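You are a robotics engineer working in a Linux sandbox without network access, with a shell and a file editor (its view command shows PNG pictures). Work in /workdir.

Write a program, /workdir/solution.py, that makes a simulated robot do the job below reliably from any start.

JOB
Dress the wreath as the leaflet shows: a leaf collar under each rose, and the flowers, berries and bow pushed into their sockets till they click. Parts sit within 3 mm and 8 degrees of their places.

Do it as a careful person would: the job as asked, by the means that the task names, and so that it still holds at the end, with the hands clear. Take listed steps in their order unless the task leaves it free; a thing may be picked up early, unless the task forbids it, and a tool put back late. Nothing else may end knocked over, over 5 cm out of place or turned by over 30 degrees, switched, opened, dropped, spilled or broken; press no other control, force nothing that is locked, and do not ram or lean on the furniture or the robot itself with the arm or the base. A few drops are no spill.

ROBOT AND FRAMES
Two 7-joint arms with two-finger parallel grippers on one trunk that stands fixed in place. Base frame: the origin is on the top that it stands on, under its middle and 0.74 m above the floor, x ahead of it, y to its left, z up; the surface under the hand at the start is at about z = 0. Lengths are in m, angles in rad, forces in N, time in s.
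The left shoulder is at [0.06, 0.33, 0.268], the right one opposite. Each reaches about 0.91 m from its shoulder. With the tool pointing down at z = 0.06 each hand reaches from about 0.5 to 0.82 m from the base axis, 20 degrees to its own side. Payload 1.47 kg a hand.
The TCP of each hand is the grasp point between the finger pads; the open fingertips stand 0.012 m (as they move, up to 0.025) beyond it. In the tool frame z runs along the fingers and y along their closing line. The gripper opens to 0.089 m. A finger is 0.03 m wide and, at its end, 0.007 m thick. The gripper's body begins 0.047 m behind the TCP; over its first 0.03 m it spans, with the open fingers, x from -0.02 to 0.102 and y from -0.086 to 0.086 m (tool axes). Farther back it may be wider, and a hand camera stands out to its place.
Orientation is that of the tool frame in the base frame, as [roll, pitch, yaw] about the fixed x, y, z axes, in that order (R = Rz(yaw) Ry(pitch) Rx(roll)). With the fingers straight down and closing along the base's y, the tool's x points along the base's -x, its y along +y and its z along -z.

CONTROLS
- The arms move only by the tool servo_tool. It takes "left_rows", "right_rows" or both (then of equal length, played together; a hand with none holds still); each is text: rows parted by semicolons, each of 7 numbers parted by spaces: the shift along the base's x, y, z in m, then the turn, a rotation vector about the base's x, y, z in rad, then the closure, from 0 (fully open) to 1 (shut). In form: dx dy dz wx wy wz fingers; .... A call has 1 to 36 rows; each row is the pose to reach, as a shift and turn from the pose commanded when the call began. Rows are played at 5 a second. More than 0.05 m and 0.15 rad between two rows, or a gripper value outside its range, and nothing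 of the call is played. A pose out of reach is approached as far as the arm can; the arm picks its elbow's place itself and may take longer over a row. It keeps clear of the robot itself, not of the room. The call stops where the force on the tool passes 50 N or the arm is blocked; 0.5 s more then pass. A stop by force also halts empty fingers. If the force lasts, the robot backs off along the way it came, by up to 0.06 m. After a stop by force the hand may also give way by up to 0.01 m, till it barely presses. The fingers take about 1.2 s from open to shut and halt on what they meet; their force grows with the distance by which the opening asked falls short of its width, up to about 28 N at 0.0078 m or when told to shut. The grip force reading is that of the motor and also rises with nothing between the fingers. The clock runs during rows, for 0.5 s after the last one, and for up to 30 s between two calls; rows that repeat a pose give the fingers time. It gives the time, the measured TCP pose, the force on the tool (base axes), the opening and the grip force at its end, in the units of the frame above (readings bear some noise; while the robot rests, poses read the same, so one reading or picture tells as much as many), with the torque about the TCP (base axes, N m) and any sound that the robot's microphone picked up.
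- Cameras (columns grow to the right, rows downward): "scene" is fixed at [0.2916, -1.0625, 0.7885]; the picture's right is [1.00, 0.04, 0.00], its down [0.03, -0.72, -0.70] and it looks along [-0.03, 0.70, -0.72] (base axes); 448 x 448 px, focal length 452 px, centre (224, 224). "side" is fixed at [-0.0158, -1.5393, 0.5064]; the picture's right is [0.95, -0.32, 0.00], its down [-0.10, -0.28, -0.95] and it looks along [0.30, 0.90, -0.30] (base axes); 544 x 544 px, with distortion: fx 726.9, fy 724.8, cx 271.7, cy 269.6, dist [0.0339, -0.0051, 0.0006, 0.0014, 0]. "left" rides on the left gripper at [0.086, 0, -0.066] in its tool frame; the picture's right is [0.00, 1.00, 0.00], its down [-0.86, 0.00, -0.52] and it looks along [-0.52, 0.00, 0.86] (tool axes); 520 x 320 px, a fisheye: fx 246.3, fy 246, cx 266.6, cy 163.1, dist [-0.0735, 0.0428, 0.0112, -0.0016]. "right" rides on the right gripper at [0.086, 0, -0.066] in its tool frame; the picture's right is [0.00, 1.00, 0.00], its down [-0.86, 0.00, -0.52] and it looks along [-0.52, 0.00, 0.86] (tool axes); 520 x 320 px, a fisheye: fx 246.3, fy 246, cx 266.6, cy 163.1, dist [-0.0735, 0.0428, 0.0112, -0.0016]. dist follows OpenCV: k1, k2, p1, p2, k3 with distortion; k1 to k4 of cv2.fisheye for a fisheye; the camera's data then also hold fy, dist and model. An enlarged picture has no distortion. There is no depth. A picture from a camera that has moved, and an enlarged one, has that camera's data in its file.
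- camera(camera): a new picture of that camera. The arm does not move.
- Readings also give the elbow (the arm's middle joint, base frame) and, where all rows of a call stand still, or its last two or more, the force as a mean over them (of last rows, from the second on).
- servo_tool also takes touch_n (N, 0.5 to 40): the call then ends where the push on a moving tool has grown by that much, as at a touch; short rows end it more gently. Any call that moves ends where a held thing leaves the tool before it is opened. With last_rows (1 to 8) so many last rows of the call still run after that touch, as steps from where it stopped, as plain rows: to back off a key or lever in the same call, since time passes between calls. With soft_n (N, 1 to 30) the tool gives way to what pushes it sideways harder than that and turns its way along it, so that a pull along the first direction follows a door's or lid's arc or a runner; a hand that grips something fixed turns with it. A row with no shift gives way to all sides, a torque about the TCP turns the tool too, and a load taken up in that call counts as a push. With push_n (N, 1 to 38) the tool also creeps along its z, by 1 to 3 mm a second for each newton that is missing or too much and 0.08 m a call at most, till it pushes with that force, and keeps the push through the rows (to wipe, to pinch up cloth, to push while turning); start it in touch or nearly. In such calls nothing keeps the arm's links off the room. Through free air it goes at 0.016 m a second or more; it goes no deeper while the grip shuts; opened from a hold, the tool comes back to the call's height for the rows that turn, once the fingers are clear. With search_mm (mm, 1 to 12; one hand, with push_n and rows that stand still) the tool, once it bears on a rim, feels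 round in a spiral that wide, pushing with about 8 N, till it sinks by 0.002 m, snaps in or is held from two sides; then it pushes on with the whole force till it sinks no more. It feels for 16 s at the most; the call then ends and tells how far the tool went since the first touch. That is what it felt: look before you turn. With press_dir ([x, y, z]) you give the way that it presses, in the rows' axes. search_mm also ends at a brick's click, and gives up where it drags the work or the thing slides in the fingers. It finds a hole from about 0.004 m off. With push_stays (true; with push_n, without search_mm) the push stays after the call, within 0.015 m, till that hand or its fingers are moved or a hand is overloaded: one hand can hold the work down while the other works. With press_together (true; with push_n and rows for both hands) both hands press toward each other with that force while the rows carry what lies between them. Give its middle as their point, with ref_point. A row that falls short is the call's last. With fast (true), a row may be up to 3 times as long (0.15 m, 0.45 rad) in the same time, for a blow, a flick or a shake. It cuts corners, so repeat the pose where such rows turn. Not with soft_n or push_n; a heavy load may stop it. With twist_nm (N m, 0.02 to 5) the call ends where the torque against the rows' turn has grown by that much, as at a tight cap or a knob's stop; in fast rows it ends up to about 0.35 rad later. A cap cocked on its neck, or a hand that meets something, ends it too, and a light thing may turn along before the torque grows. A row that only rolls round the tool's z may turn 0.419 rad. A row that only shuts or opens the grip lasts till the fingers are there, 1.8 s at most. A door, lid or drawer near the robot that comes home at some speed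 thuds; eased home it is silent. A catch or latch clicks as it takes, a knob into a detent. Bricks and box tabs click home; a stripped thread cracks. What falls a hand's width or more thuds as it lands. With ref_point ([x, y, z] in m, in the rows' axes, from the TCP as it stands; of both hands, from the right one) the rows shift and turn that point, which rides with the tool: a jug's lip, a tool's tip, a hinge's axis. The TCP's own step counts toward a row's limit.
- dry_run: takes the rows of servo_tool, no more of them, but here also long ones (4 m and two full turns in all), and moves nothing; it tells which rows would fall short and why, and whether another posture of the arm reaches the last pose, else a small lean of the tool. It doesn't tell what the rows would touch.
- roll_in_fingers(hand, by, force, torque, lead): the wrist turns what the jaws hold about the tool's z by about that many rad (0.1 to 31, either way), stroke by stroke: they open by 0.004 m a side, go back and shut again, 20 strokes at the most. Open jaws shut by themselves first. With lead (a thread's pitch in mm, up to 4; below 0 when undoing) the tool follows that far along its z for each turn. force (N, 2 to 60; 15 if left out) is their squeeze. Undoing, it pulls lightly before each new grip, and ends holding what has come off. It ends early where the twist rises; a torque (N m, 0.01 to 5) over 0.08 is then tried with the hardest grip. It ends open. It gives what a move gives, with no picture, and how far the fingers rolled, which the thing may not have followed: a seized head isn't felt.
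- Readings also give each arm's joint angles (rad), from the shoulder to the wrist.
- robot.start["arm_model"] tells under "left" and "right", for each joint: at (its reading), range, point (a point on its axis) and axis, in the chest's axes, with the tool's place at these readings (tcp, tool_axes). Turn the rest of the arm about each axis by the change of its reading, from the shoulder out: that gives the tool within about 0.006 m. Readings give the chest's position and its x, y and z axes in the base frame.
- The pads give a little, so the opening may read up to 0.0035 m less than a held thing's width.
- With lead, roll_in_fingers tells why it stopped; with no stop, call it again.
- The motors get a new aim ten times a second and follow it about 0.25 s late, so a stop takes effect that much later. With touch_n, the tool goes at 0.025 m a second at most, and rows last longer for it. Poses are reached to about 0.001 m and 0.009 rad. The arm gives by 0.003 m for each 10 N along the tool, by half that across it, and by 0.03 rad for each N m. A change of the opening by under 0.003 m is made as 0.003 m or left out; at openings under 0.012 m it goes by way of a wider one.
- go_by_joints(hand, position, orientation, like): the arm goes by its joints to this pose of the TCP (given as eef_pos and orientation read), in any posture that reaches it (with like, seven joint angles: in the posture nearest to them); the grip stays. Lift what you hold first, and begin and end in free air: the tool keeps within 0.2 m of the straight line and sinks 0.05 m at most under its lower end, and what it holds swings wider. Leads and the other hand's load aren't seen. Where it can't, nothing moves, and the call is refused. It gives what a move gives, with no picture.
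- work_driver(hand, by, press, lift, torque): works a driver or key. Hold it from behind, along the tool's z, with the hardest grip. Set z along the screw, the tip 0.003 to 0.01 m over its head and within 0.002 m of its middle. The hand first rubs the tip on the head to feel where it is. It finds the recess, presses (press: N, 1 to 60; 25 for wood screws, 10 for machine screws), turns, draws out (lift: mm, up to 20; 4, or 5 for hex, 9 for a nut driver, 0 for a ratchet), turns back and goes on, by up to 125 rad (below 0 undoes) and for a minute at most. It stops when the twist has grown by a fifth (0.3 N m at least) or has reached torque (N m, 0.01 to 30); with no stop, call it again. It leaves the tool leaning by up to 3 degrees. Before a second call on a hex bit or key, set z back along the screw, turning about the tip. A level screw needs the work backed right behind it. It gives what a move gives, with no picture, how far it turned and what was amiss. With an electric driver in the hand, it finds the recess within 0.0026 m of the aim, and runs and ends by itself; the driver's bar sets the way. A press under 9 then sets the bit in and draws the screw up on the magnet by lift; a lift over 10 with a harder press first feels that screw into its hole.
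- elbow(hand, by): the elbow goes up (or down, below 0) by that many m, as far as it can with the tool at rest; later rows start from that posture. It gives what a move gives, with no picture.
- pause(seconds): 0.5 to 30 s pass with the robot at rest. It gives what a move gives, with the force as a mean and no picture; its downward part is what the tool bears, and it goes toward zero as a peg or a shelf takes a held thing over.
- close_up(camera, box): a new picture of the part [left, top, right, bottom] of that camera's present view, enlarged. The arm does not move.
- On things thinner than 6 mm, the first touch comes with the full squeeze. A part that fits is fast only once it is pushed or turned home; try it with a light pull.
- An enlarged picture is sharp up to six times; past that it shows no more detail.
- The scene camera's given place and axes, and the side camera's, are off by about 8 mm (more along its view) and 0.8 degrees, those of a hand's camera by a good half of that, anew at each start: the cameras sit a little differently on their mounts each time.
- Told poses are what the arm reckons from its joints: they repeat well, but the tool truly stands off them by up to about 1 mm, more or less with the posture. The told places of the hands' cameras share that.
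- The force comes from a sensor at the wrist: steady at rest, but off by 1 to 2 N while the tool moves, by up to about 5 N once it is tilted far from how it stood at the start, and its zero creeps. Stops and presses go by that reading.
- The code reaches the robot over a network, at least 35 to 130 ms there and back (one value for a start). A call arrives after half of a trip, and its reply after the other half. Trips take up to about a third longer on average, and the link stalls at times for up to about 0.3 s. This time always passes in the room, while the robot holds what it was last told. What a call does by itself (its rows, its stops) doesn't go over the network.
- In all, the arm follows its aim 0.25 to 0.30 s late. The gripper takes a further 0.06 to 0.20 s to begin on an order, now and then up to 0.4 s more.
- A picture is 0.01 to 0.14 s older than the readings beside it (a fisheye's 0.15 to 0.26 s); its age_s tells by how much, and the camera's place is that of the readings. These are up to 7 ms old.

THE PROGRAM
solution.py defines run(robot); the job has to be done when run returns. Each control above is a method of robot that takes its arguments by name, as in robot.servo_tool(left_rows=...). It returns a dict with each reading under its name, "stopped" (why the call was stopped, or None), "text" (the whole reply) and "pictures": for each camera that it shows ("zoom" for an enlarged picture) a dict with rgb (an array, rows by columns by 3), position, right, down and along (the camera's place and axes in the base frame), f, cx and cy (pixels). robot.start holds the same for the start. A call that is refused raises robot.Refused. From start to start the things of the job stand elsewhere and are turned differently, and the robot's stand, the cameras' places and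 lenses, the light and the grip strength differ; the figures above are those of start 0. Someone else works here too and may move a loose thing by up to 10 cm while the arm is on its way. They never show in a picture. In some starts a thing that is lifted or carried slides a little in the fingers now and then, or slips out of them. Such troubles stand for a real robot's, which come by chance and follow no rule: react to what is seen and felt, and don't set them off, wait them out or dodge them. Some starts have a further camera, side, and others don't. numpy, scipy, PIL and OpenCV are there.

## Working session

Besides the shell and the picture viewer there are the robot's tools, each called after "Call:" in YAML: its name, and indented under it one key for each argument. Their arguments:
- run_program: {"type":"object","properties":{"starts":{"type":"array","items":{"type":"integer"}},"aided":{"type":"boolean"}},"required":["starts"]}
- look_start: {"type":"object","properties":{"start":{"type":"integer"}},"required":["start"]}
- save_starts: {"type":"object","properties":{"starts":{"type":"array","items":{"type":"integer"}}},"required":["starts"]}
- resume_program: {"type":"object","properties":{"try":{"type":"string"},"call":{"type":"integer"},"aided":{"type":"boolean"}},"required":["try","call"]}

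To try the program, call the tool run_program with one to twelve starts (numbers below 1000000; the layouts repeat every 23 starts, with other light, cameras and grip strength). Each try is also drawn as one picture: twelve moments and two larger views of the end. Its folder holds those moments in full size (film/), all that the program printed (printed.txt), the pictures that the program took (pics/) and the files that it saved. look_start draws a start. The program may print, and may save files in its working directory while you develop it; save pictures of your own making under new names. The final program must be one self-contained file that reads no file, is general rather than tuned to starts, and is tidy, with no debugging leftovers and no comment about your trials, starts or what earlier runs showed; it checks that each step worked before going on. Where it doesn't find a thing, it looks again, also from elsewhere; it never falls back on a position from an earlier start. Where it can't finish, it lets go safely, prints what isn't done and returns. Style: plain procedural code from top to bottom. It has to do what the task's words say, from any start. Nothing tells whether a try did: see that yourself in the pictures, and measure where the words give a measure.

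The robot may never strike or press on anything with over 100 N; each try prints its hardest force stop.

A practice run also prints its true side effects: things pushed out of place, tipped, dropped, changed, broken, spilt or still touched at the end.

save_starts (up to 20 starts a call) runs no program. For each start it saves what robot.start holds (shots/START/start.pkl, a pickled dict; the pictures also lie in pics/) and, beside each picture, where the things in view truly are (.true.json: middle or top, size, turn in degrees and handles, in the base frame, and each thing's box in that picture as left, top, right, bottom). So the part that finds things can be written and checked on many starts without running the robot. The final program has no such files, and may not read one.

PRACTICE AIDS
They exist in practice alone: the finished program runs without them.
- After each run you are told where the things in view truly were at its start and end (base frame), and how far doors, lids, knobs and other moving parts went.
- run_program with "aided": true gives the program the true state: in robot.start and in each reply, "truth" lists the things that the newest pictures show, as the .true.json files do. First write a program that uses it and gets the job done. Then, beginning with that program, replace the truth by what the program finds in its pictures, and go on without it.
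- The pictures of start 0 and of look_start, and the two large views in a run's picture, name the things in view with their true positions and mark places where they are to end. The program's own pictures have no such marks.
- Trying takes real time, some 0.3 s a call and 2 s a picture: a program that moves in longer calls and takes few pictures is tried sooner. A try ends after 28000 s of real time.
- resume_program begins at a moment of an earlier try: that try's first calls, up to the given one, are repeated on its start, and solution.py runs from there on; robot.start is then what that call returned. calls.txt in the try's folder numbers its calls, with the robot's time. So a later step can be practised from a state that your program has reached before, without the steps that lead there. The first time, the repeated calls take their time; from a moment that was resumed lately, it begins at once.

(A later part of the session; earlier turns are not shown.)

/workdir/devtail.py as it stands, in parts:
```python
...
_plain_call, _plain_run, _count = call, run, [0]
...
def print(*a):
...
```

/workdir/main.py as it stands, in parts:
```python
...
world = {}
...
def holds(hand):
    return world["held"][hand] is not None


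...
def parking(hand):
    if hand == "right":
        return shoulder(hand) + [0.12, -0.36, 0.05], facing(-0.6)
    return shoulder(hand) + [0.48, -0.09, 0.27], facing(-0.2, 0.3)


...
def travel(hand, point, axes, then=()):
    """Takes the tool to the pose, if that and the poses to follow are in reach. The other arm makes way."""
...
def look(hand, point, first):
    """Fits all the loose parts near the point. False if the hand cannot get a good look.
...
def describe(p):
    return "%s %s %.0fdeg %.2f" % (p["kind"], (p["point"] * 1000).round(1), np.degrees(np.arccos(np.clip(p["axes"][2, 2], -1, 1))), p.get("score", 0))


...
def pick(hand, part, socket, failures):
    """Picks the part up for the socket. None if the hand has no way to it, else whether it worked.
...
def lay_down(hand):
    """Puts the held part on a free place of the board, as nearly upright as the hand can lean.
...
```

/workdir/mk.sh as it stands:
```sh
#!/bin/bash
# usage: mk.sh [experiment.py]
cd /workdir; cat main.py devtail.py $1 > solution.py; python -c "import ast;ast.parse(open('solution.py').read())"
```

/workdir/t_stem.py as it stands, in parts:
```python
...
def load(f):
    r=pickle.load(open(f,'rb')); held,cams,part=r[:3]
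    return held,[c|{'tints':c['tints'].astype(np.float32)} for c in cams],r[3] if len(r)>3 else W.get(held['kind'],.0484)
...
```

```bash
cd /workdir && sed -n 930,1489p main.py
```

```text
    return cams


def spread(directions):
    gaps = [np.linalg.norm(a - b) for a, b in itertools.combinations(directions, 2)]
    return min(gaps) + sum(gaps)


def survey(first):
    """Notes roughly where all the loose parts are. Each survey looks from other sides."""
    cams = []
    for y in (-0.34, 0, 0.3):
        cams += views_of("right", kit([0, y, 0.02]), 0.15, 0.3, None, first)
    if cams:
        world["parts"] = spot(cams, world["origin"], (0.36, 0.64))
    print("   survey", len(cams), [(p["kind"], *p["point"][:2].round(2).tolist()) for p in world["parts"]])


def look(hand, point, first):
    """Fits all the loose parts near the point. False if the hand cannot get a good look.

    Where two outlines fit at one place, the larger has the advantage.
    """
    cams = views_of(hand, np.r_[point[:2], 0.03], 0.14, 0.19, 0.13, first)
    if len(cams) < 2:
        return False
    guesses = spot(cams, point, 0.12)
    guesses += [part | {"kind": "pink"} for part in guesses if part["kind"] == "berry" and open_jobs(["pink"])]
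    fitted, found = [fit(part["kind"], cams, part["point"]) for part in guesses], []
    for part in sorted(fitted, key=lambda part: -part["score"] * np.sqrt(AREA[part["kind"]])):
        is_new = all(np.linalg.norm(part["point"] - other["point"]) > 0.025 for other in found)
        if is_new and part["score"] > 0.35 and 0 < part["point"][2] < 0.11 and is_loose(part):
            found.append(part)
    world["parts"] = found + [old for old in world["parts"] if apart(old["point"], point) > 0.07
                              and all(apart(old["point"], new["point"]) > 0.025 for new in found)]
    print("   look", hand, [describe(p) for p in fitted])
    return True


def describe(p):
    return "%s %s %.0fdeg %.2f" % (p["kind"], (p["point"] * 1000).round(1), np.degrees(np.arccos(np.clip(p["axes"][2, 2], -1, 1))), p.get("score", 0))


# ---------------------------------------------------------------- picking up and putting down

# How far the tool may lean with its camera above it and with its camera under it, and at a socket.
MOST_LEAN, LEAST_LEAN, SOCKET_LEAN = 1.1, -0.63, 0.9


def boxes_for(width):
    return hand_boxes(width + 0.012, fingertip(width))


def backed_off(point, axes):
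    return point + axes[:, 2] * 0.055 / axes[2, 2]


def gripped(part, tcp, tool):
    """The part in the tool's frame once the fingers have centred it."""
    return {"kind": part["kind"], "point": (part["point"] - tcp) @ tool * [1, 0, 1], "axes": tool.T @ part["axes"]}


def tool_for(held, point, axes):
    """The tool's pose that puts the held part at a pose."""
    tool = axes @ held["axes"].T
    return point - tool @ held["point"], tool


def insertions(hand, held, socket, others, least):
    """The tool's poses, clear and in reach, at which the held part is home in the socket."""
    kind, seat = held["kind"], seated(held["kind"], socket)
    if lean_of(held["axes"].T) > SOCKET_LEAN:
        return iter(())
    options = [(0, *tool_for(held, seat["point"], seat["axes"] @ turn(UP * spin)))
               for spin in circle(1 if kind == "bow" else 36)]
    return choices(hand, options, boxes_for(WIDTH[kind]), obstacles(seat["point"], others), least)


def will_fit(hand, held, socket, others):
    """Whether the hand can serve the socket with this grip, with room and reach to spare."""
    spare = (0.015 if held["kind"] == "collar" else 0.025) * unit((kit(SOCKETS[socket]) - shoulder(hand)) * [1, 1, 0])
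    return any(is_in_reach(hand, point + spare, tool) and is_in_reach(hand, point - spare, tool)
               for point, tool in insertions(hand, held, socket, others, 0.003))


def effort(tool, askew, serves):
    """The cost of a grip. Those that serve the socket cost least, then those that let the hand right the part most."""
    cost = abs(askew) if serves else 2 + 2 * max(0.1 * abs(askew), askew - MOST_LEAN, LEAST_LEAN - askew)
    return cost + 0.5 * lean_of(tool) + 0.5 * max(0, lean_of(tool) - 0.5) + 0.7 * abs(tool[2, 1])


def grasps(hand, part, socket, others):
    """Ways to grip a part's head, or a collar's hub, across its axis."""
    kind, axes, options, serves = part["kind"], part["axes"], [], {}
    if kind != "bow":
        axes = swing(UP, axes[:, 2]) @ turn(UP * (bearing(axes[:, 2]) + np.pi / 2))
    for spin in circle(2 if kind == "bow" else 24):
        for askew in (0, 0.2, -0.2) if kind == "collar" else circle(36) - np.pi:
            tool, key = axes @ facing(spin + np.pi / 2, askew), (askew, spin * (kind == "bow"))
            if lean_of(tool) > MOST_LEAN:
                continue
            depths = np.array(DEPTHS[kind]) - {"collar": 0.015, "bow": 0.009}.get(kind, 0) * abs(np.sin(askew))
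            points = [part["point"] - (fingertip(WIDTH[kind]) - depth) * tool[:, 2] for depth in depths]
            if key not in serves:
                serves[key] = will_fit(hand, gripped(part, points[0], tool), socket, others)
            cost = effort(tool, askew, serves[key])
            for rank, point in enumerate(points):
                for side in (0,) if kind == "bow" else (0, 0.006, -0.006):
                    options.append((cost + 0.15 * rank + 30 * abs(side), point + side * tool[:, 0], tool))
    return options


def level_grasps(part):
    """Last ways to get a round head out of a tight place: the fingers close level, askew to its axis."""
    kind, options = part["kind"], []
    for angle, lean, depth in itertools.product(circle(24), np.linspace(-1, 1, 11), DEPTHS[kind]):
        tool = facing(angle, lean)
        askew = abs(tool[:, 1] @ part["axes"][:, 2])
        if askew < 0.65:
            point = part["point"] - (fingertip(WIDTH[kind]) - depth) * tool[:, 2]
            options.append((10 + askew - 50 * depth, point, tool))
    return options


def stem_grasps(part):
    """Ways to take an upturned bow by its stem, with a corner of the fingers and short of its ribbons."""
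    stem, options = part["point"] + (0.005 - MIDDLE["bow"]) * part["axes"][:, 2], []
    for spin, askew in itertools.product(circle(24), circle(36) - np.pi):
        tool = part["axes"] @ facing(spin, askew)
        across, _, along = part["axes"][:, 2] @ tool
        if lean_of(tool) < MOST_LEAN and along > -0.01:
            inset = 0.009 / (abs(across) + along)
            corner = np.sign(across) * (0.015 - inset), 0, fingertip(STEM_WIDTH) - inset
            options.append((effort(tool, askew, False), stem - tool @ corner, tool))
    return options


def let_go(hand, width):
    """Opens just enough and draws the fingers back along themselves."""
    world["held"][hand] = None
    grip(hand, min(max(width, width_of(hand)) + 0.011, OPEN))
    tcp, tool = aim(hand)
    follow(hand, backed_off(tcp, tool), tool, step=0.015)


def lifting_force(hand):
    return -world["now"][hand + "_ft_force"][2]


def lift(hand, unladen):
    """Lifts the held part. It weighs next to nothing, so if it feels heavy it is caught, and is put back."""
    point, tool = aim(hand)
    shift(hand, 0.03 * UP, step=0.008)
    if lifting_force(hand) < unladen + 1.5 or not holds(hand):
        return True
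    print("   heavy", unladen, lifting_force(hand))
    held = world["held"][hand]
    follow(hand, point, tool, step=0.003, touch_n=6)
    let_go(hand, WIDTH[held["kind"]])
    world["parts"].append(held | {"point": point + tool @ held["point"], "axes": tool @ held["axes"], "score": 1})
    return False


def is_still_there(hand, part, least, tolerance):
    views = [view(snap(hand, part["point"], 0.07), part["kind"], part["point"], 0.5 * MM)]
    score, point, _ = climb(part["kind"], views, part["point"], part["axes"], 0.002, 0.0002, 2)
    print("   check", round(score, 2), ((point - part["point"]) * 1000).round(1))
    return score > least and apart(point, part["point"]) < tolerance


def pick(hand, part, socket, failures):
    """Picks the part up for the socket. None if the hand has no way to it, else whether it worked.

    A way in which the fingers did not get to the part is noted, and others are tried first.
    """
    others = [other for other in world["parts"] if other is not part]
    if part["kind"] == "bow" and part["axes"][2, 2] < 0.5:
        width, options = STEM_WIDTH, stem_grasps(part)
    else:
        width, options = WIDTH[part["kind"]], grasps(hand, part, socket, others)
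    if part["kind"] not in ("bow", "collar"):
        options += level_grasps(part)
    barred = [way for place, way in world["barred"] if apart(place, part["point"]) < 0.015]
    options = [(cost + 5 * sum(tool[:, 2] @ way > 0.93 for way in barred), tcp, tool) for cost, tcp, tool in options]
    ways = choices(hand, options, boxes_for(width), obstacles(part["point"], others), 0.0015 - 0.001 * failures)
    for point, axes in itertools.islice(ways, 25):
        if travel(hand, backed_off(point, axes), axes, [(point, axes)]):
            break
    else:
        return None
    print("   grasp lean %.0f askew %.0f room %.1f" % (np.degrees(lean_of(axes)), np.degrees(lean_of(part["axes"].T @ axes)), 1000 * room(boxes_for(width), point, axes, obstacles(part["point"], others))))
    grip(hand, width + 0.012)
    if not failures and not is_still_there(hand, part, 0.15, 0.005):
        return False
    unladen = lifting_force(hand)
    follow(hand, point, axes, step=0.005, touch_n=4)
    print("   reached", ((pose(hand)[0] - point) * 1000).round(1))
    if not is_at(hand, point, axes, 0.004) or not 0.6 * width - 0.002 < grip(hand, 0.0) < 1.2 * width + 0.001:
        print("   no grip", width_of(hand))
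        world["barred"].append((part["point"], axes[:, 2]))
        let_go(hand, width)
        return False
    print("   width", width_of(hand), world["now"][hand + "_ft_force"])
    world["held"][hand] = gripped(part, *pose(hand))
    world["parts"] = others
    return lift(hand, unladen)


def swivel(hand, axis):
    """Eases the stem of a bow that stands on edge back and down, so that it will not fall on its head again."""
    lowest = box_corners(boxes_for(STEM_WIDTH), *pose(hand))[..., 2].min()
    depth = np.clip(lowest - BOARD_TOP - 0.003, 0, 0.012)
    shift(hand, -depth * (UP + axis * [1, 1, 0]), step=0.002, touch_n=8)
    print("   swivelled", depth, world["now"]["stopped"], world["now"][hand + "_ft_force"], width_of(hand))


def lay_down(hand):
    """Puts the held part on a free place of the board, as nearly upright as the hand can lean.

    A berry pick is laid aslant, as it rests by itself: stood upright, it could topple and roll onto its head.
    The place and the turn differ from time to time, so that a grip which was barred need not be barred again.
    """
    world["laid"] += 1
    held, stands, way = world["held"][hand], [], 2.4 * world["laid"]
    boxes, slant = boxes_for(WIDTH[held["kind"]]), 0.8 * (held["kind"] == "berry")
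    for lean, sideways in itertools.product(np.arange(-1.1, 1.11, 0.1), (0, 0.15, -0.15, 0.4, -0.4, 0.7, -0.7)):
        tool = facing(0, lean) @ turn([sideways, 0, 0])
        part_low, hand_low = (corners(held) @ tool[2]).min(), box_corners(boxes, 0, tool)[..., 2].min()
        low = min(part_low, hand_low - 0.004)
        tilt = np.arccos(np.clip(tool[2] @ held["axes"][:, 2], -1, 1))
        cost = abs(tilt - slant) + 40 * (part_low - low) + 0.1 * abs(sideways)
        if lean_of(tool) < MOST_LEAN + 0.01 and part_low - low < 0.025:
            stands += [(cost - 0.04 * np.cos(spin - way), low, turn(UP * spin) @ tool) for spin in circle(24)]
    places = kit(plane(np.array([0, 0.29, BOARD_TOP]), (0.1, 0.06), 0.02).reshape(-1, 3))
    favoured = kit([0, 0.28, 0] + 0.03 * heading(way))
    taken = [part["point"] for part in world["parts"]] + [world["origin"]]
    for _ in range(4):
        space = np.min([apart(places, point) for point in taken], 0)
        place = places[np.argmax(np.minimum(space, 0.12) - 0.1 * apart(places, favoured))]
        taken.append(place)
        options = [(cost, place - tool @ held["point"] * [1, 1, 0] - low * UP, tool) for cost, low, tool in stands]
        for point, tool in itertools.islice(choices(hand, options, boxes, obstacles(place, world["parts"]), 0.002), 40):
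            if travel(hand, point + 0.03 * UP, tool, [(point, tool), (backed_off(point, tool), tool)]):
                follow(hand, point - 0.003 * UP, tool, step=0.003, touch_n=3)
                print("   laid down, lean %.0f, tilt %.0f, height %.1f" % (np.degrees(lean_of(tool)), np.degrees(np.arccos(np.clip(tool[2] @ held["axes"][:, 2], -1, 1))), 1000 * (pose(hand)[0] - point)[2]))
                if holds(hand) and pose(hand)[0][2] < point[2] + 0.015:
                    if width_of(hand) < 2 * STEM_WIDTH:
                        swivel(hand, tool @ held["axes"][:, 2])
                    let_go(hand, WIDTH[held["kind"]])
                    world["parts"].append(held | {"point": place + 0.02 * UP, "axes": np.eye(3), "score": 1})
            if not holds(hand):
                return
            if world["now"]["stopped"]:
                break


# ---------------------------------------------------------------- fitting a part to the wreath

# Heights over a part's seat: clear of the socket, standing on its rim, and well inside it.
HOVER, ON_RIM, INSIDE = 0.020, 0.013, 0.009


def station():
    """A point over the free end of the board, and the pose from which the left camera sees it against bare wood."""
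    options = []
    for point in kit([(x, y, 0.125) for x in (0.08, 0.04, 0.0) for y in (0.39, 0.35)]):
        outward = bearing(point - shoulder("right"))
        back, watcher = facing(outward, 0.62)[:, 0], facing(outward, -0.18)
        eye = point + 0.315 * back - watcher @ world["lens"]["left"]["position"]
        behind = point - back * (point[2] - 0.04) / back[2]
        if is_in_reach("left", eye, watcher):
            bare = min([0.075] + [apart(behind, part["point"]) for part in world["parts"]])
            options.append((bare, point, eye, watcher))
    return max(options, key=lambda option: option[0])[1:] if options else None


def measure():
    """Measures how the part sits in the right hand: the left camera watches its stem while the hand rolls."""
    held, cams, places = world["held"]["right"], [], station()
    if places is None:
        return False
    middle, eye, watcher = places
    open_wide("left")
    if not (is_at("left", eye, watcher, 0.005) or travel("left", eye, watcher)):
        return False
    rolls = np.array([-1.57, 1.57, 2.8] if held["axes"][0, 2] > 0.1 else [-1.57, 0, 1.57])
    for roll in rolls * (1 if joints_of("right")[6] < 0 else -1):
        tool = facing(bearing(middle - shoulder("right")), 0.42) @ turn(UP * roll)
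        if not (holds("right") and travel("right", middle - tool @ held["point"], tool)):
            return False
        cams.append(seen_from(snap("left", middle + 0.01 * tool[:, 2], 0.056), *pose("right")))
    part = fit_stem(held, cams, width_of("right")) if holds("right") else None
    if part:
        world["held"]["right"] = part
    return part is not None


def finger_mask(v, width, sides):
    """Where a view in the tool's frame shows the ends of the fingers on these sides."""
    mask = np.zeros(v["tints"].shape[:2], np.float32)
    for side, (thick, short) in itertools.product(sides, ((0.007, 0), (0.013, 0.0105))):
        box = list(itertools.product((0.0155, -0.0155), side * (width / 2 + np.array([0, thick])),
                                     fingertip(width) - np.array([short, 0.05])))
        cv2.fillConvexPoly(mask, cv2.convexHull(np.rint(project(v, box) * 16).astype(np.int32)), 1, shift=4)
    return mask


def stem_views(cams, kind, width):
    """Views of a held part. The arms reckon a little differently, so the views are set right by the fingers."""
    res, edge, views, agreement = 0.25 * MM, 32, [], 0
    for cam in cams:
        v = view(cam, kind, fingertip(width) * UP, res, is_held=True)
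        a, b, light = cv2.split(v["tints"])
        black = ramp(-light - 1.3, 0.8) * ramp(0.3 - abs(a - 0.05), 0.1)
        mask = finger_mask(v, width, (1, -1))
        ends = abs(np.arange(len(mask)) - v["centre"][1])[:, None] < 0.022 / res
        template = ((blur(mask, 2) - blur(mask, 8)) * ends)[edge:-edge, edge:-edge]
        agreement += cv2.matchTemplate(black, template, cv2.TM_CCORR) * abs(unit(cam["position"])[1])
        views.append(v | {"dark": 2 * ramp(-light - 0.6, 0.8) * ramp(a + 0.1, 0.2) - 1})
    for v in views:
        v["centre"] = v["centre"] + cv2.minMaxLoc(agreement)[3] - edge
        front = finger_mask(v, width, [side for side in (1, -1) if side * v["position"][1] > -0.1])
        v["dark"] = blur(v["dark"] * (1 - cv2.dilate(front, np.ones((5, 5)))), 0.0006 / res)
    return views


def stem_contrast(v, tips, ways):
    """For each guess at the stem, how much darker it is than what lies beside it and beyond its tip."""
    along, aside, weights = np.transpose(
        [(h, side * r, w) for h in range(2, 14, 2) for side in (1, -1) for r, w in ((1.5, 1), (3.5, -1))]
        + [(1, 0, 4), (-1, 0, -4)])
    across = np.cross(ways, tips - v["position"])
    across /= np.linalg.norm(across, axis=1)[:, None]
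    points = tips[:, None] + MM * (along[:, None] * ways[:, None] + aside[:, None] * across[:, None])
    uv = project(v, points).astype(np.float32)
    return cv2.remap(v["dark"], uv[..., 0], uv[..., 1], cv2.INTER_LINEAR) @ weights / abs(weights).sum()


def fit_stem(held, cams, width):
    """The held part's pose in the hand, from its stem. None if the pictures do not show the stem plainly."""
    kind, views = held["kind"], stem_views(cams, held["kind"], width)

    def best_of(tips, tops):
        ways = (tops - tips) / np.linalg.norm(tops - tips, axis=1)[:, None]
        strain = (tips + MIDDLE[kind] * ways - held["point"]) / [0.03, 0.015, 0.05]
        i = np.argmax(sum(stem_contrast(v, tips, ways) for v in views) - (strain ** 2).sum(1))
        return tips[i], ways[i]

    cube = np.array(list(itertools.product(np.arange(-0.018, 0.0181, 0.0015), repeat=3)))
    tip, way = best_of(held["point"] - MIDDLE[kind] * held["axes"][:, 2] + cube, held["point"])
    moves = np.array(list(itertools.product((0, 1, -1), repeat=6)))
    for step in np.repeat([0.001, 0.0005, 0.0002, 0.0001], 4):
        tip, way = best_of(tip + step * moves[:, :3], tip + 0.012 * way + step * moves[:, 3:])
    contrasts = [stem_contrast(v, tip[None], way[None])[0] for v in views]
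    point, axes = tip + MIDDLE[kind] * way, swing(held["axes"][:, 2], way) @ held["axes"]
    if kind == "bow":
        spun = [axes @ turn(UP * spin) for spin in np.arange(-0.3, 0.3, 0.01)]
        axes = max(spun, key=lambda guess: match(kind, views, point, guess))
    print("   measured", kind, "moved", ((point - held["point"]) * 1000).round(1), "turned", np.degrees(turn_between(held["axes"], axes)).round(),
          "contrast", np.round(contrasts, 2), "aside", (views[0]["centre"] - np.array(views[0]["dark"].shape) // 2) * 0.25)
    return {"kind": kind, "point": point, "axes": axes} if min(contrasts) > 0.2 and np.mean(contrasts) > 0.4 else None


def sight(hand, socket):
    """How far off its place the hand's own camera sees the socket, from straight above. None if it sees none."""
    top, tools = kit(SOCKETS[socket]), [facing(angle) for angle in circle(8)]
    if not holds(hand):
        open_wide(hand)
    options = [(0, top + 0.115 * UP - 0.07 * tool[:, 0], tool) for tool in tools]
    for point, tool in itertools.islice(choices(hand, options, outline(hand), world["tall"], 0.01), 3):
        found = find_socket(snap(hand, top, 0.035), top, 0.012) if travel(hand, point, tool) else None
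        print("   sight", socket, None if found is None else ((found - top) * 1000).round(1))
        if found is not None:
            return found - top
    return None


def insert(hand, home, tool):
    """Lowers the held part from above its socket to the pose home. True if it went on, or clicked in."""
    kind, unladen = world["held"][hand]["kind"], lifting_force(hand)

    def lower(depth, step, force):
        said = follow(hand, home + aside - depth * UP, tool, step=step, touch_n=force)["text"]
        print("   probe", force, "height %.1f" % (1000 * (pose(hand)[0] - home)[2]), "snap" in said)
        return (pose(hand)[0] - home)[2], "snap" in said

    for aside in [np.zeros(3)] + [0.0015 * heading(n * np.pi / 3) for n in (0, 2, 4, 1, 3, 5)]:
        if aside.any():
            follow(hand, home + aside + HOVER * UP, tool)
        height, clicked = lower(0.0005, 0.0015, 4)
        if kind != "collar" and ON_RIM > height > INSIDE and holds(hand):
            height, clicked = lower(0.0005, 0.001, 10)
        if height < INSIDE or not holds(hand):
            break
    if kind == "collar" and height < INSIDE and holds(hand):
        return True
    for force in (11, 17, 17, 24):
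        if height < INSIDE and holds(hand) and not clicked:
            if force == 24 or (force > 11 and height > 0.0025):
                let_settle(hand, home + aside + 0.001 * UP)
            height, clicked = lower(0.009, 0.001, force)
    if not clicked:
        lift(hand, unladen)
    return clicked


def let_settle(hand, point):
    """Loosens the grip so that a stem wedged askew in its socket can stand straight, and grips again at the point."""
    grip(hand, width_of(hand) + 0.006)
    follow(hand, point, aim(hand)[1], step=0.0015, touch_n=3)
    print("   settled", grip(hand, 0.0))


def fit_to_wreath(hand, socket, offset):
    """Puts the held part in its socket, which was seen this far off its place. True if it is home."""
    kind = world["held"][hand]["kind"]
    for attempt in range(1 if kind == "collar" else 3):
        if not (holds(hand) and any(insertions(hand, world["held"][hand], socket, world["parts"], 0))):
            return False
        if kind != "collar" and not measure():
            return False
        offset = sight(hand, socket) if attempt or offset is None else offset
        if offset is None or not holds(hand):
            return False
        for point, tool in itertools.islice(insertions(hand, world["held"][hand], socket, world["parts"], 0.001), 12):
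            home = point + offset
            if travel(hand, home + HOVER * UP, tool, [(home, tool), (backed_off(home, tool), tool)]) or not holds(hand):
                break
        else:
            return False
        print("   socket", socket, "lean %.0f" % np.degrees(lean_of(tool)))
        if holds(hand) and insert(hand, home, tool):
            part = seated(kind, socket)
            if kind == "collar":
                part["axes"] = tool @ world["held"][hand]["axes"]
            let_go(hand, WIDTH[kind])
            world["done"].append(part)
            print("%s in socket %d at %.0f s" % (kind, socket, world["now"]["clock"]))
            return kind != "collar" or has_collar(hand, socket, offset)
    return False


def has_collar(hand, socket, offset):
    """Looks whether the socket's collar sits round it. One that does not is to be found and fitted again."""
    collar = next(part for part in world["done"] if part["socket"] == socket)
    others = [part for part in world["done"] if part is not collar]
    world["done"] = others
    if is_still_there(hand, collar | {"point": collar["point"] + offset}, 0.6, 0.003):
        world["done"] = others + [collar]
        return True
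    world["fallen"] = "collar", collar["point"]
    return False


def open_jobs(kinds):
    """The parts of these kinds that are still to be fitted, each with its socket."""
    jobs = [(kind, socket) for kind in kinds for socket, shown in enumerate(LAYOUT)
            if shown == kind or (kind == "collar" and shown in ROSES)]
    return [job for job in jobs if all(job != (part["kind"], part["socket"]) for part in world["done"])]


def fetch(hand, part, failures):
    """Tries to bring the part to its socket. None if the hand has no way to it, else whether it got hold of it."""
    kind = part["kind"]
    socket = (max if hand == "left" else min)(socket for _, socket in open_jobs([kind]))
    can_fit = hand == "right" or kind == "collar"
    offset = sight(hand, socket) if can_fit else None
    if kind in ROSES and offset is not None and not has_collar(hand, socket, offset):
        return True
    if not look(hand, part["point"], 0.25 * failures):
        return None
    near = [other for other in world["parts"] if other["kind"] == kind and apart(other["point"], part["point"]) < 0.04]
    if not near:
        return False
    part = min(near, key=lambda other: apart(other["point"], part["point"]))
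    picked = pick(hand, part, socket, failures)
    if holds(hand) and can_fit:
        fit_to_wreath(hand, socket, offset)
    if holds(hand):
        lay_down(hand)
    return picked


def find_fallen():
    """Looks for a part that has slipped out of the fingers: first where it fell, then everywhere."""
    (kind, point), world["fallen"] = world["fallen"], None
    known = [part["point"] for part in world["parts"] if part["kind"] == kind]
    if not look("right", point, 0):
        look("left", point, 0)
    seen = [part["point"] for part in world["parts"] if part["kind"] == kind]
    if not any(all(apart(new, old) > 0.03 for old in known) for new in seen):
        survey(0.35)


def dress():
    """Fits the parts, always one of the leaflet's first step that is not finished."""
    tried, surveys, idle, most = [], 0, 0, 0

    def failures(part):
        return sum(old["kind"] == part["kind"] and apart(old["point"], part["point"]) < 0.03 for old in tried)

    def rank(part):
        is_on_wreath = apart(part["point"], world["origin"]) < 0.16
        return (-min(part["score"], 0.7), failures(part), not is_on_wreath, kinds.index(part["kind"]),
                apart(part["point"], kit([0, 0.15, 0])))

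    while any(map(open_jobs, STEPS)) and not any(world["held"].values()) and idle < 25 and surveys < 5:
        kinds, idle = [kind for kind, _ in next(filter(None, map(open_jobs, STEPS)))], idle + 1
        if world["fallen"]:
            find_fallen()
        world["parts"] = list(filter(is_loose, world["parts"]))
        wanted = [part for part in world["parts"] if part["kind"] in kinds and failures(part) < 4]
        if not wanted:
            surveys += 1
            survey(0.7 * surveys)
            continue
        part = min(wanted, key=rank)
        print(describe(part), failures(part))
        far = part["kind"] == "collar" and in_kit(part["point"])[1] > 0.36
        for hand in ("left", "right") if far else ("right", "left"):
            picked = fetch(hand, part, failures(part))
            if picked is not None:
                break
        if not picked:
            tried.append(part)
        if len(world["done"]) > most:
            surveys, idle, most = 0, 0, len(world["done"])


def begin(robot):
    """Starts the record of what is known about the robot and the things."""
    start, hands = robot.start, ("left", "right")
    world.update(robot=robot, now=dict(start), arms=start["arm_model"], axes=np.eye(3), parts=[], done=[],
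                 offset=dict.fromkeys(hands, np.zeros(3)), mount=dict.fromkeys(hands, np.zeros(6)),
                 opening=dict.fromkeys(hands, OPEN), held=dict.fromkeys(hands), fallen=None, laid=0, barred=[])
    world["aim"] = {hand: pose(hand) for hand in hands}
    world["lens"] = {hand: seen_from(camera(start["pictures"][hand]), *pose(hand)) for hand in hands}
    world["parked"] = {hand: balls(hand, posture(hand, *parking(hand))) for hand in hands}


def withdraw(hand):
    """Sets down what the hand still holds, and takes it clear of the wreath."""
    if holds(hand):
        shift(hand, (BOARD_TOP - pose(hand)[0][2]) * UP, step=0.005, touch_n=3)
        let_go(hand, width_of(hand))
    travel(hand, *parking(hand))


def run(robot):
    begin(robot)
    try:
        if set_up():
            survey(0.0)
            dress()
    except robot.Refused as refusal:
        print("The robot refused a call:", refusal)
    for hand in OTHER:
        withdraw(hand)
    left_over = ["%s at socket %d" % job for step in STEPS for job in open_jobs(step)]
    print("Not done: " + ", ".join(left_over) if left_over else "The wreath is dressed.")
```

```bash
cd /workdir && cat devtail.py; ls runs/047_start62 | head -80; grep -n "^ *108[0-4]\|^ *107[6-9]" runs/047_start62/calls.txt | cut -c1-200
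```

```text
# ---- development logging (not part of the final program)
import pickle as _pickle, time as _time
_plain_call, _plain_run, _count = call, run, [0]
_CAP = [4200]
world["laid"], world["barred"] = 0, []


class _TimeUp(Exception):
    pass


def run(robot):
    try:
        _plain_run(robot)
        _inspect(robot)
    except _TimeUp:
        print("left over at the dev cap", [job for step in STEPS for job in open_jobs(step)])


def call(name, **arguments):
    _count[0] += 1
    if world["now"]["clock"] > _CAP[0]:
        raise _TimeUp()
    reply = _plain_call(name, **arguments)
    import traceback
    who = ">".join(f.name for f in traceback.extract_stack()[-9:-1] if f.filename.endswith("solution.py") and f.name not in ("run", "follow"))
    now = world["now"]
    with open("log.txt", "a") as f:
        short = {k: (np.round(v, 3).tolist() if isinstance(v, list) else v if len(str(v)) < 70 else "%d rows, last %s" % (v.count(";") + 1, v.split(";")[-1])) for k, v in arguments.items()}
        f.write("#%d %.1f %s %s %s\n" % (_count[0], now["clock"], who, name, short))
        if name == "dry_run":
            if "every row" not in reply["text"]:
                f.write("    " + reply["text"][:400].replace("\n", " | ") + "\n")
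        elif name not in ("camera", "close_up", "pause"):
            for hand in ("left", "right"):
                if hand + "_rows" in arguments or arguments.get("hand") == hand:
                    f.write("    %s pos %s rpy %s F %s T %s w %s q %s\n" % (hand, now[hand + "_eef_pos"], now[hand + "_orientation"], now[hand + "_ft_force"], now[hand + "_wrist_torque"], now[hand + "_grip_width"], now[hand + "_joint angles"]))
            for line in reply["text"].split("\n"):
                if not line.startswith(("left_", "right_", "clock", "chest", "stops so far", "left joints", "right joints")):
                    f.write("    | " + line[:300] + "\n")
    if "leant" in reply["text"] or "blocked" in reply["text"] or "passed its limit" in reply["text"]:
        print("   !!! call", _count[0], who, [l[:150] for l in reply["text"].split("\n") if "leant" in l or "stopped" in l])
    return reply


_plain_print = print


def print(*a):
    if str(a[0]).startswith(("Not done", "The wreath", "left over", "   !!!")):
        _plain_print("#%d" % _count[0], *a)
    with open("out.txt", "a") as f:
        _plain_print("#%d" % _count[0], *a, file=f)
    with open("log.txt", "a") as f:
        _plain_print("  >>>", *a, file=f)


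_plain_look, _plain_fit_stem, _plain_set_up = look, fit_stem, set_up


def _small(cams):
    return [c | {"tints": c["tints"].astype(np.float16)} for c in cams]


def look(*a):
    w = {k: v for k, v in world.items() if k not in ("robot", "now", "lens")}
    w["now"] = {k: v for k, v in world["now"].items() if k != "pictures"}
    w["lens"] = {h: c | {"tints": np.zeros(c["tints"].shape[:2] + (0,))} for h, c in world["lens"].items()}
    _pickle.dump(w, open("ck_%d.pkl" % _count[0], "wb"))
    return _plain_look(*a)


def fit_stem(held, cams, width):
    part = _plain_fit_stem(held, cams, width)
    _pickle.dump((held, _small(cams), part, width), open("stem_%d.pkl" % _count[0], "wb"))
    return part


def resume_from(path):
    def run(robot):
        world.update(_pickle.load(open("/workdir/runs/" + path, "rb")), robot=robot)
        world["now"].update(robot.start)
        _count[0] = int(path.split("_")[-1][:-4])
        dress()
        for hand in OTHER:
            travel(hand, *parking(hand))
        print("left over", [job for step in STEPS for job in open_jobs(step)])
        _inspect(robot)
    return run


def _inspect(robot):
    """Aided runs only: the true pose of every fitted part against its socket."""
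    if "truth" not in robot.start:
        return
    seen = {}
    if travel("right", kit([0, 0, 0.25]) - 0.07 * facing(0)[:, 0], facing(0)):
        call("pause", seconds=0.5)
        snap("right", kit([0, 0, 0.04]), 0.19)
        for socket in range(14):
            snap("right", kit(SOCKETS[socket]), 0.03)
            for t in world["now"].get("truth") or []:
                seen[t["name"], tuple(t["centre"])] = t
    travel("right", *parking("right"))
    _pickle.dump((seen, world["origin"], world["axes"]), open("inspect.pkl", "wb"))
calls.txt
ck_101.pkl
ck_1029.pkl
ck_1042.pkl
ck_1082.pkl
ck_1116.pkl
ck_1131.pkl
ck_1164.pkl
ck_1177.pkl
ck_1202.pkl
ck_1217.pkl
ck_1252.pkl
ck_133.pkl
ck_165.pkl
ck_178.pkl
ck_213.pkl
ck_221.pkl
ck_257.pkl
ck_295.pkl
ck_352.pkl
ck_406.pkl
ck_461.pkl
ck_515.pkl
ck_569.pkl
ck_620.pkl
ck_644.pkl
ck_659.pkl
ck_68.pkl
ck_696.pkl
ck_740.pkl
ck_783.pkl
ck_829.pkl
ck_872.pkl
ck_915.pkl
ck_957.pkl
ck_979.pkl
ck_994.pkl
film
film.png
log.txt
out.txt
pics
printed.txt
solution.py
stem_1071.pkl
stem_1289.pkl
stem_337.pkl
stem_389.pkl
stem_446.pkl
stem_499.pkl
stem_554.pkl
stem_608.pkl
stem_726.pkl
stem_772.pkl
stem_815.pkl
stem_859.pkl
stem_903.pkl
stem_945.pkl
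1076:1076 1741.7 s servo_tool
1077:1077 1742.9 s servo_tool
1078:1078 1744.3 s servo_tool
1079:1079 1746.2 s servo_tool
1080:1080 1747.5 s go_by_joints
1081:1081 1748.6 s pause
1082:1082 1748.6 s close_up
1083:1083 1750.3 s go_by_joints
1084:1084 1751.4 s pause
```

```bash
cd /workdir && ./mk.sh x.py && grep -n "^#10[6-9]\|^#1[1-3]" runs/047_start62/out.txt | cut -c1-200 | head -60
```

```text
1:#13    calibrated 4 53 0.21 [ 328.9 -240.2    1.2   12.2]
18:#111    look right ['mum [395.4 -48.4  36.5] 2deg 0.65', 'collar [484.3  52.   18.9] 0deg 1.14']
19:#114    grasp lean 0 askew 0 room 5.8
20:#117    check 1.11 [0.2 0.3 0. ]
21:#118    reached [ 0.   0.1 -0. ]
22:#119    width 0.024 [0.6, 0.1, -0.1]
23:#124    socket 4 lean 0
24:#125    probe 4 height -0.3 False
25:#127 collar in socket 4 at 202 s
26:#129    check 1.25 [-0.7  1.5  0. ]
27:#129 collar [142.5  29.8  12. ] 0deg 0.74 0
28:#133    sight 6 [-0.5 -0.1  0. ]
272:#1071    measured mum moved [-0.3  0.1  0.3] turned [-1.  5. -0.] contrast [0.49 0.5  0.69] aside [2.5 1. ]
273:#1074    socket 13 lean 5
274:#1075    probe 4 height 0.8 False
275:#1076    probe 11 height -0.3 True
276:#1078 mum in socket 13 at 1744 s
277:#1078 bow [339.9  -3.2  15.1] 177deg 1.67 0
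278:#1082    sight 0 [0.1 0.4 0. ]
279:#1091    look right ['bow [340.4  -2.8  15. ] 177deg 1.71']
280:#1094    grasp lean 37 askew 140 room 20.2
281:#1097    check 1.42 [-1.8  0.5  0. ]
282:#1098    reached [-0.3  0.2  0.1]
283:#1099    width 0.0033 [0.9, -1.2, 0.7]
284:#1109    laid down, lean 63, tilt 77, height 2.9
285:#1111 bow [349.   69.9  29.2] 0deg 1.00 0
286:#1116    sight 0 [0.3 1.3 0. ]
287:#1127    look right ['bow [399.3  99.   14.5] 178deg 1.84']
288:#1127 bow [399.3  99.   14.5] 178deg 1.84 0
289:#1131    sight 0 [0.2 0.5 0. ]
290:#1141    look right ['bow [399.3  98.5  14.7] 177deg 1.76']
291:#1144    grasp lean 39 askew 140 room 19.3
292:#1147    check 1.26 [-1.8  1.   0. ]
293:#1148    reached [-0.3  0.2 -0.1]
294:#1149    width 0.0036 [1.7, -1.0, 1.3]
295:#1157    laid down, lean 63, tilt 77, height 1.5
296:#1159 bow [309.1  29.8  29.2] 0deg 1.00 1
297:#1164    sight 0 [0.2 1.1 0. ]
298:#1174    look right ['bow [228.9  59.9  15.4] 176deg 1.65']
299:#1174 bow [228.9  59.9  15.4] 176deg 1.65 0
300:#1177    sight 0 [0.2 0.8 0. ]
301:#1186    look right ['bow [228.8  60.4  14.7] 177deg 1.63']
302:#1189    grasp lean 37 askew 140 room 22.7
303:#1192    check 1.08 [ 0.5 -2.3  0. ]
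304:#1193    reached [-0.2  0.2 -0.1]
305:#1194    width 0.0033 [0.7, -0.9, 0.4]
306:#1202    lost the bow [0.305 0.042 0.066]
307:#1202    laid down, lean 63, tilt 77, height 16.1
308:#1213    look right ['bow [392.8  15.4  15. ] 177deg 1.88']
309:#1213 bow [392.8  15.4  15. ] 177deg 1.88 0
310:#1217    sight 0 [0.2 0.6 0. ]
311:#1227    look right ['bow [392.5  15.1  14.9] 178deg 1.70']
312:#1230    grasp lean 38 askew 140 room 16.6
313:#1233    check 1.3 [-0.2  0.   0. ]
314:#1234    reached [-0.1  0.1 -0.4]
315:#1235    width 0.0033 [1.1, -0.8, 1.3]
316:#1245    laid down, lean 63, tilt 77, height 3.6
317:#1247 bow [329.   69.8  29.2] 0deg 1.00 1
318:#1252    sight 0 [0.5 1.1 0. ]
319:#1262    look right ['bow [298.8  51.8  38.3] 22deg 1.43', 'bow [298.6  51.9  38.3] 22deg 1.42']
```

Call:
resume_program:
  try: "047_start62"
  call: 1082

```text
start 62: the program crashed; ended at 1971 s after 98 calls; force stops 0; side effects: none; picture: runs/048_start62/film.png
truly, at the start (base frame, m): leaf collar middle [0.141, 0.03, 0.013], turned 128.0 degrees; leaf collar middle [0.164, 0.156, 0.016], turned -46.0 degrees; leaf collar middle [0.286, 0.034, 0.016], turned -33.0 degrees; leaf collar middle [0.33, 0.152, 0.016], turned -39.0 degrees; leaf collar middle [0.484, 0.052, 0.016], turned 13.0 degrees; leaf collar middle [0.498, 0.234, 0.013], turned 23.0 degrees; yellow mum middle [0.19, -0.07, 0.031], turned -90.0 degrees; purple rose middle [0.511, -0.505, 0.023], turned -167.0 degrees; berry pick middle [0.274, -0.697, 0.019], turned -68.0 degrees; pink rose middle [0.486, -0.585, 0.032], turned 112.0 degrees; yellow mum middle [0.395, -0.048, 0.029], turned -3.0 degrees; cream rose middle [0.517, -0.715, 0.023], turned -39.0 degrees; berry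 pick middle [0.305, -0.442, 0.031], turned -149.0 degrees; cream rose middle [0.189, -0.643, 0.032], turned 176.0 degrees; yellow mum middle [0.19, -0.41, 0.031], turned -90.0 degrees; pink rose middle [0.346, -0.553, 0.032], turned -71.0 degrees
truly, at the end (base frame, m): leaf collar middle [0.448, -0.292, 0.036], turned 122.0 degrees; leaf collar middle [0.367, -0.114, 0.036], turned -52.0 degrees; leaf collar middle [0.261, -0.35, 0.036], turned -107.0 degrees; leaf collar middle [0.448, -0.184, 0.036], turned -38.0 degrees; leaf collar middle [0.368, -0.363, 0.036], turned 17.0 degrees; leaf collar middle [0.26, -0.129, 0.036], turned 31.0 degrees; yellow mum middle [0.222, -0.312, 0.051], turned -107.0 degrees; purple rose middle [0.262, -0.35, 0.054], turned -149.0 degrees; berry pick middle [0.312, -0.111, 0.053], turned 10.0 degrees; pink rose middle [0.367, -0.115, 0.054], turned 66.0 degrees; yellow mum middle [0.221, -0.168, 0.051], turned -26.0 degrees; cream rose middle [0.448, -0.185, 0.054], turned -79.0 degrees; berry pick middle [0.313, -0.368, 0.053], turned -175.0 degrees; cream rose middle [0.449, -0.292, 0.054], turned 72.0 degrees; yellow mum middle [0.416, -0.337, 0.051], turned 37.0 degrees; pink rose middle [0.368, -0.364, 0.054], turned -135.0 degrees
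#1091    !!! trial 0 bow [340.5  -3.3  15.1] 176deg 1.71
#1120    !!! trial 1 bow [329.   59.   38.2] 23deg 1.31
#1145    !!! trial 2 bow [268.3 116.3  37.9] 25deg 1.31
#1172    !!! trial 3 bow [289.5 121.9  30.7] 47deg 1.11
Traceback (most recent call last):
  File "solution.py", line 1609, in run
    where = [p for p in world["parts"] if p["kind"] == "bow"][0]["point"]
            ~~~~~~~~~~~~~~~~~~~~~~~~~~~~~~~~~~~~~~~~~~~~~~~~~^^^
IndexError: list index out of range
```

```bash
cd /workdir && cat runs/048_start62/out.txt | cut -c1-220; cat > x.py <<'E'


def run(robot):
    clock = robot.start["clock"]
    import glob
    best = min(glob.glob("/workdir/runs/047_start62/ck_1*.pkl"), key=lambda p: abs(_pickle.load(open(p, "rb"))["now"]["clock"] - clock))
    world.update(_pickle.load(open(best, "rb")), robot=robot)
    world["now"].update(robot.start)
    _count[0] = int(best.split("_")[-1][:-4])
    where = [p for p in world["parts"] if p["kind"] == "bow"][0]["point"]
    for n in range(3):
        look("right", where, 0.2 * n)
        bows = [p for p in world["parts"] if p["kind"] == "bow"]
        part = bows[0]
        print("   !!! trial", n, describe(part))
        if part["axes"][2, 2] > 0.5:
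            break
        pick("right", part, 0, 0.001)
        if holds("right"):
            lay_down("right")
        where = [p for p in world["parts"] if p["kind"] == "bow"][0]["point"] if not world["fallen"] else world["fallen"][1]
        world["fallen"] = None
    travel("right", *parking("right"))
E
./mk.sh x.py
```

```text
#1091    look right ['bow [340.5  -3.3  15.1] 176deg 1.71']
#1091    !!! trial 0 bow [340.5  -3.3  15.1] 176deg 1.71
#1094    grasp lean 36 askew 140 room 20.9
#1096    reached [-0.6  0.4  0.5]
#1097    width 0.0033 [0.9, -1.0, 0.7]
#1106    laid down, lean 63, tilt 77, height 2.9
#1107    swivelled 0.012 stopped in row 7 (right hand): the force on the tool changed by as much as was asked; the commanded pose now lies on the row's line, as far along as the tool got [1.2, -0.7, 0.5] 0.0033
#1120    look right ['bow [329.1  58.9  38.3] 23deg 1.31', 'bow [329.   59.   38.2] 23deg 1.31']
#1120    !!! trial 1 bow [329.   59.   38.2] 23deg 1.31
#1145    look right ['bow [268.3 116.3  37.9] 25deg 1.31']
#1145    !!! trial 2 bow [268.3 116.3  37.9] 25deg 1.31
#1152    lost the bow [0.284 0.101 0.1  ]
#1172    look right ['bow [289.5 121.9  30.7] 47deg 1.11']
#1172    !!! trial 3 bow [289.5 121.9  30.7] 47deg 1.11
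#1176    lost the bow [0.28  0.098 0.112]
#1180    survey 0 []
```

Call:
resume_program:
  try: "047_start62"
  call: 1131

```text
start 62: the program ran to its end; ended at 1943 s after 68 calls; force stops 0; side effects: none; picture: runs/049_start62/film.png
truly, at the start (base frame, m): leaf collar middle [0.141, 0.03, 0.013], turned 128.0 degrees; leaf collar middle [0.164, 0.156, 0.016], turned -46.0 degrees; leaf collar middle [0.286, 0.034, 0.016], turned -33.0 degrees; leaf collar middle [0.33, 0.152, 0.016], turned -39.0 degrees; leaf collar middle [0.484, 0.052, 0.016], turned 13.0 degrees; leaf collar middle [0.498, 0.234, 0.013], turned 23.0 degrees; yellow mum middle [0.19, -0.07, 0.031], turned -90.0 degrees; purple rose middle [0.511, -0.505, 0.023], turned -167.0 degrees; berry pick middle [0.274, -0.697, 0.019], turned -68.0 degrees; pink rose middle [0.486, -0.585, 0.032], turned 112.0 degrees; yellow mum middle [0.395, -0.048, 0.029], turned -3.0 degrees; cream rose middle [0.517, -0.715, 0.023], turned -39.0 degrees; berry pick middle [0.305, -0.442, 0.031], turned -149.0 degrees; cream rose middle [0.189, -0.643, 0.032], turned 176.0 degrees; yellow mum middle [0.19, -0.41, 0.031], turned -90.0 degrees; pink rose middle [0.346, -0.553, 0.032], turned -71.0 degrees
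truly, at the end (base frame, m): leaf collar middle [0.448, -0.292, 0.036], turned 122.0 degrees; leaf collar middle [0.367, -0.114, 0.036], turned -52.0 degrees; leaf collar middle [0.261, -0.35, 0.036], turned -107.0 degrees; leaf collar middle [0.448, -0.185, 0.036], turned -38.0 degrees; leaf collar middle [0.368, -0.363, 0.036], turned 17.0 degrees; leaf collar middle [0.26, -0.129, 0.036], turned 31.0 degrees; yellow mum middle [0.222, -0.312, 0.051], turned -107.0 degrees; purple rose middle [0.262, -0.35, 0.054], turned -149.0 degrees; berry pick middle [0.312, -0.111, 0.053], turned 10.0 degrees; pink rose middle [0.367, -0.115, 0.054], turned 66.0 degrees; yellow mum middle [0.221, -0.168, 0.051], turned -26.0 degrees; cream rose middle [0.448, -0.185, 0.054], turned -79.0 degrees; berry pick middle [0.313, -0.368, 0.053], turned -175.0 degrees; cream rose middle [0.449, -0.292, 0.054], turned 72.0 degrees; yellow mum middle [0.416, -0.337, 0.051], turned 37.0 degrees; pink rose middle [0.368, -0.364, 0.054], turned -135.0 degrees
#1141    !!! trial 0 bow [395.6  97.2  14.7] 178deg 1.75
#1168    !!! trial 1 bow [211.4  68.3  16. ] 177deg 1.68
#1196    !!! trial 2 bow [300.3  26.3  38.9] 23deg 1.48
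```

Call:
resume_program:
  try: "047_start62"
  call: 1177

```text
start 62: the program crashed; ended at 1908 s after 9 calls; force stops 0; side effects: none; picture: runs/050_start62/film.png
truly, at the start (base frame, m): leaf collar middle [0.141, 0.03, 0.013], turned 128.0 degrees; leaf collar middle [0.164, 0.156, 0.016], turned -46.0 degrees; leaf collar middle [0.286, 0.034, 0.016], turned -33.0 degrees; leaf collar middle [0.33, 0.152, 0.016], turned -39.0 degrees; leaf collar middle [0.484, 0.052, 0.016], turned 13.0 degrees; leaf collar middle [0.498, 0.234, 0.013], turned 23.0 degrees; yellow mum middle [0.19, -0.07, 0.031], turned -90.0 degrees; purple rose middle [0.511, -0.505, 0.023], turned -167.0 degrees; berry pick middle [0.274, -0.697, 0.019], turned -68.0 degrees; pink rose middle [0.486, -0.585, 0.032], turned 112.0 degrees; yellow mum middle [0.395, -0.048, 0.029], turned -3.0 degrees; cream rose middle [0.517, -0.715, 0.023], turned -39.0 degrees; berry pick middle [0.305, -0.442, 0.031], turned -149.0 degrees; cream rose middle [0.189, -0.643, 0.032], turned 176.0 degrees; yellow mum middle [0.19, -0.41, 0.031], turned -90.0 degrees; pink rose middle [0.346, -0.553, 0.032], turned -71.0 degrees
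truly, at the end (base frame, m): leaf collar middle [0.448, -0.292, 0.036], turned 122.0 degrees; leaf collar middle [0.367, -0.114, 0.036], turned -52.0 degrees; leaf collar middle [0.261, -0.35, 0.036], turned -107.0 degrees; leaf collar middle [0.448, -0.184, 0.036], turned -38.0 degrees; leaf collar middle [0.368, -0.363, 0.036], turned 17.0 degrees; leaf collar middle [0.26, -0.129, 0.036], turned 31.0 degrees; yellow mum middle [0.222, -0.312, 0.051], turned -107.0 degrees; purple rose middle [0.262, -0.35, 0.054], turned -149.0 degrees; berry pick middle [0.312, -0.111, 0.053], turned 10.0 degrees; pink rose middle [0.367, -0.115, 0.054], turned 66.0 degrees; yellow mum middle [0.221, -0.168, 0.051], turned -26.0 degrees; cream rose middle [0.448, -0.185, 0.054], turned -79.0 degrees; berry pick middle [0.313, -0.368, 0.053], turned -175.0 degrees; cream rose middle [0.449, -0.292, 0.054], turned 72.0 degrees; yellow mum middle [0.416, -0.337, 0.051], turned 37.0 degrees; pink rose middle [0.368, -0.364, 0.054], turned -135.0 degrees
Traceback (most recent call last):
  File "solution.py", line 1610, in run
    part = bows[0]
           ~~~~^^^
IndexError: list index out of range
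```

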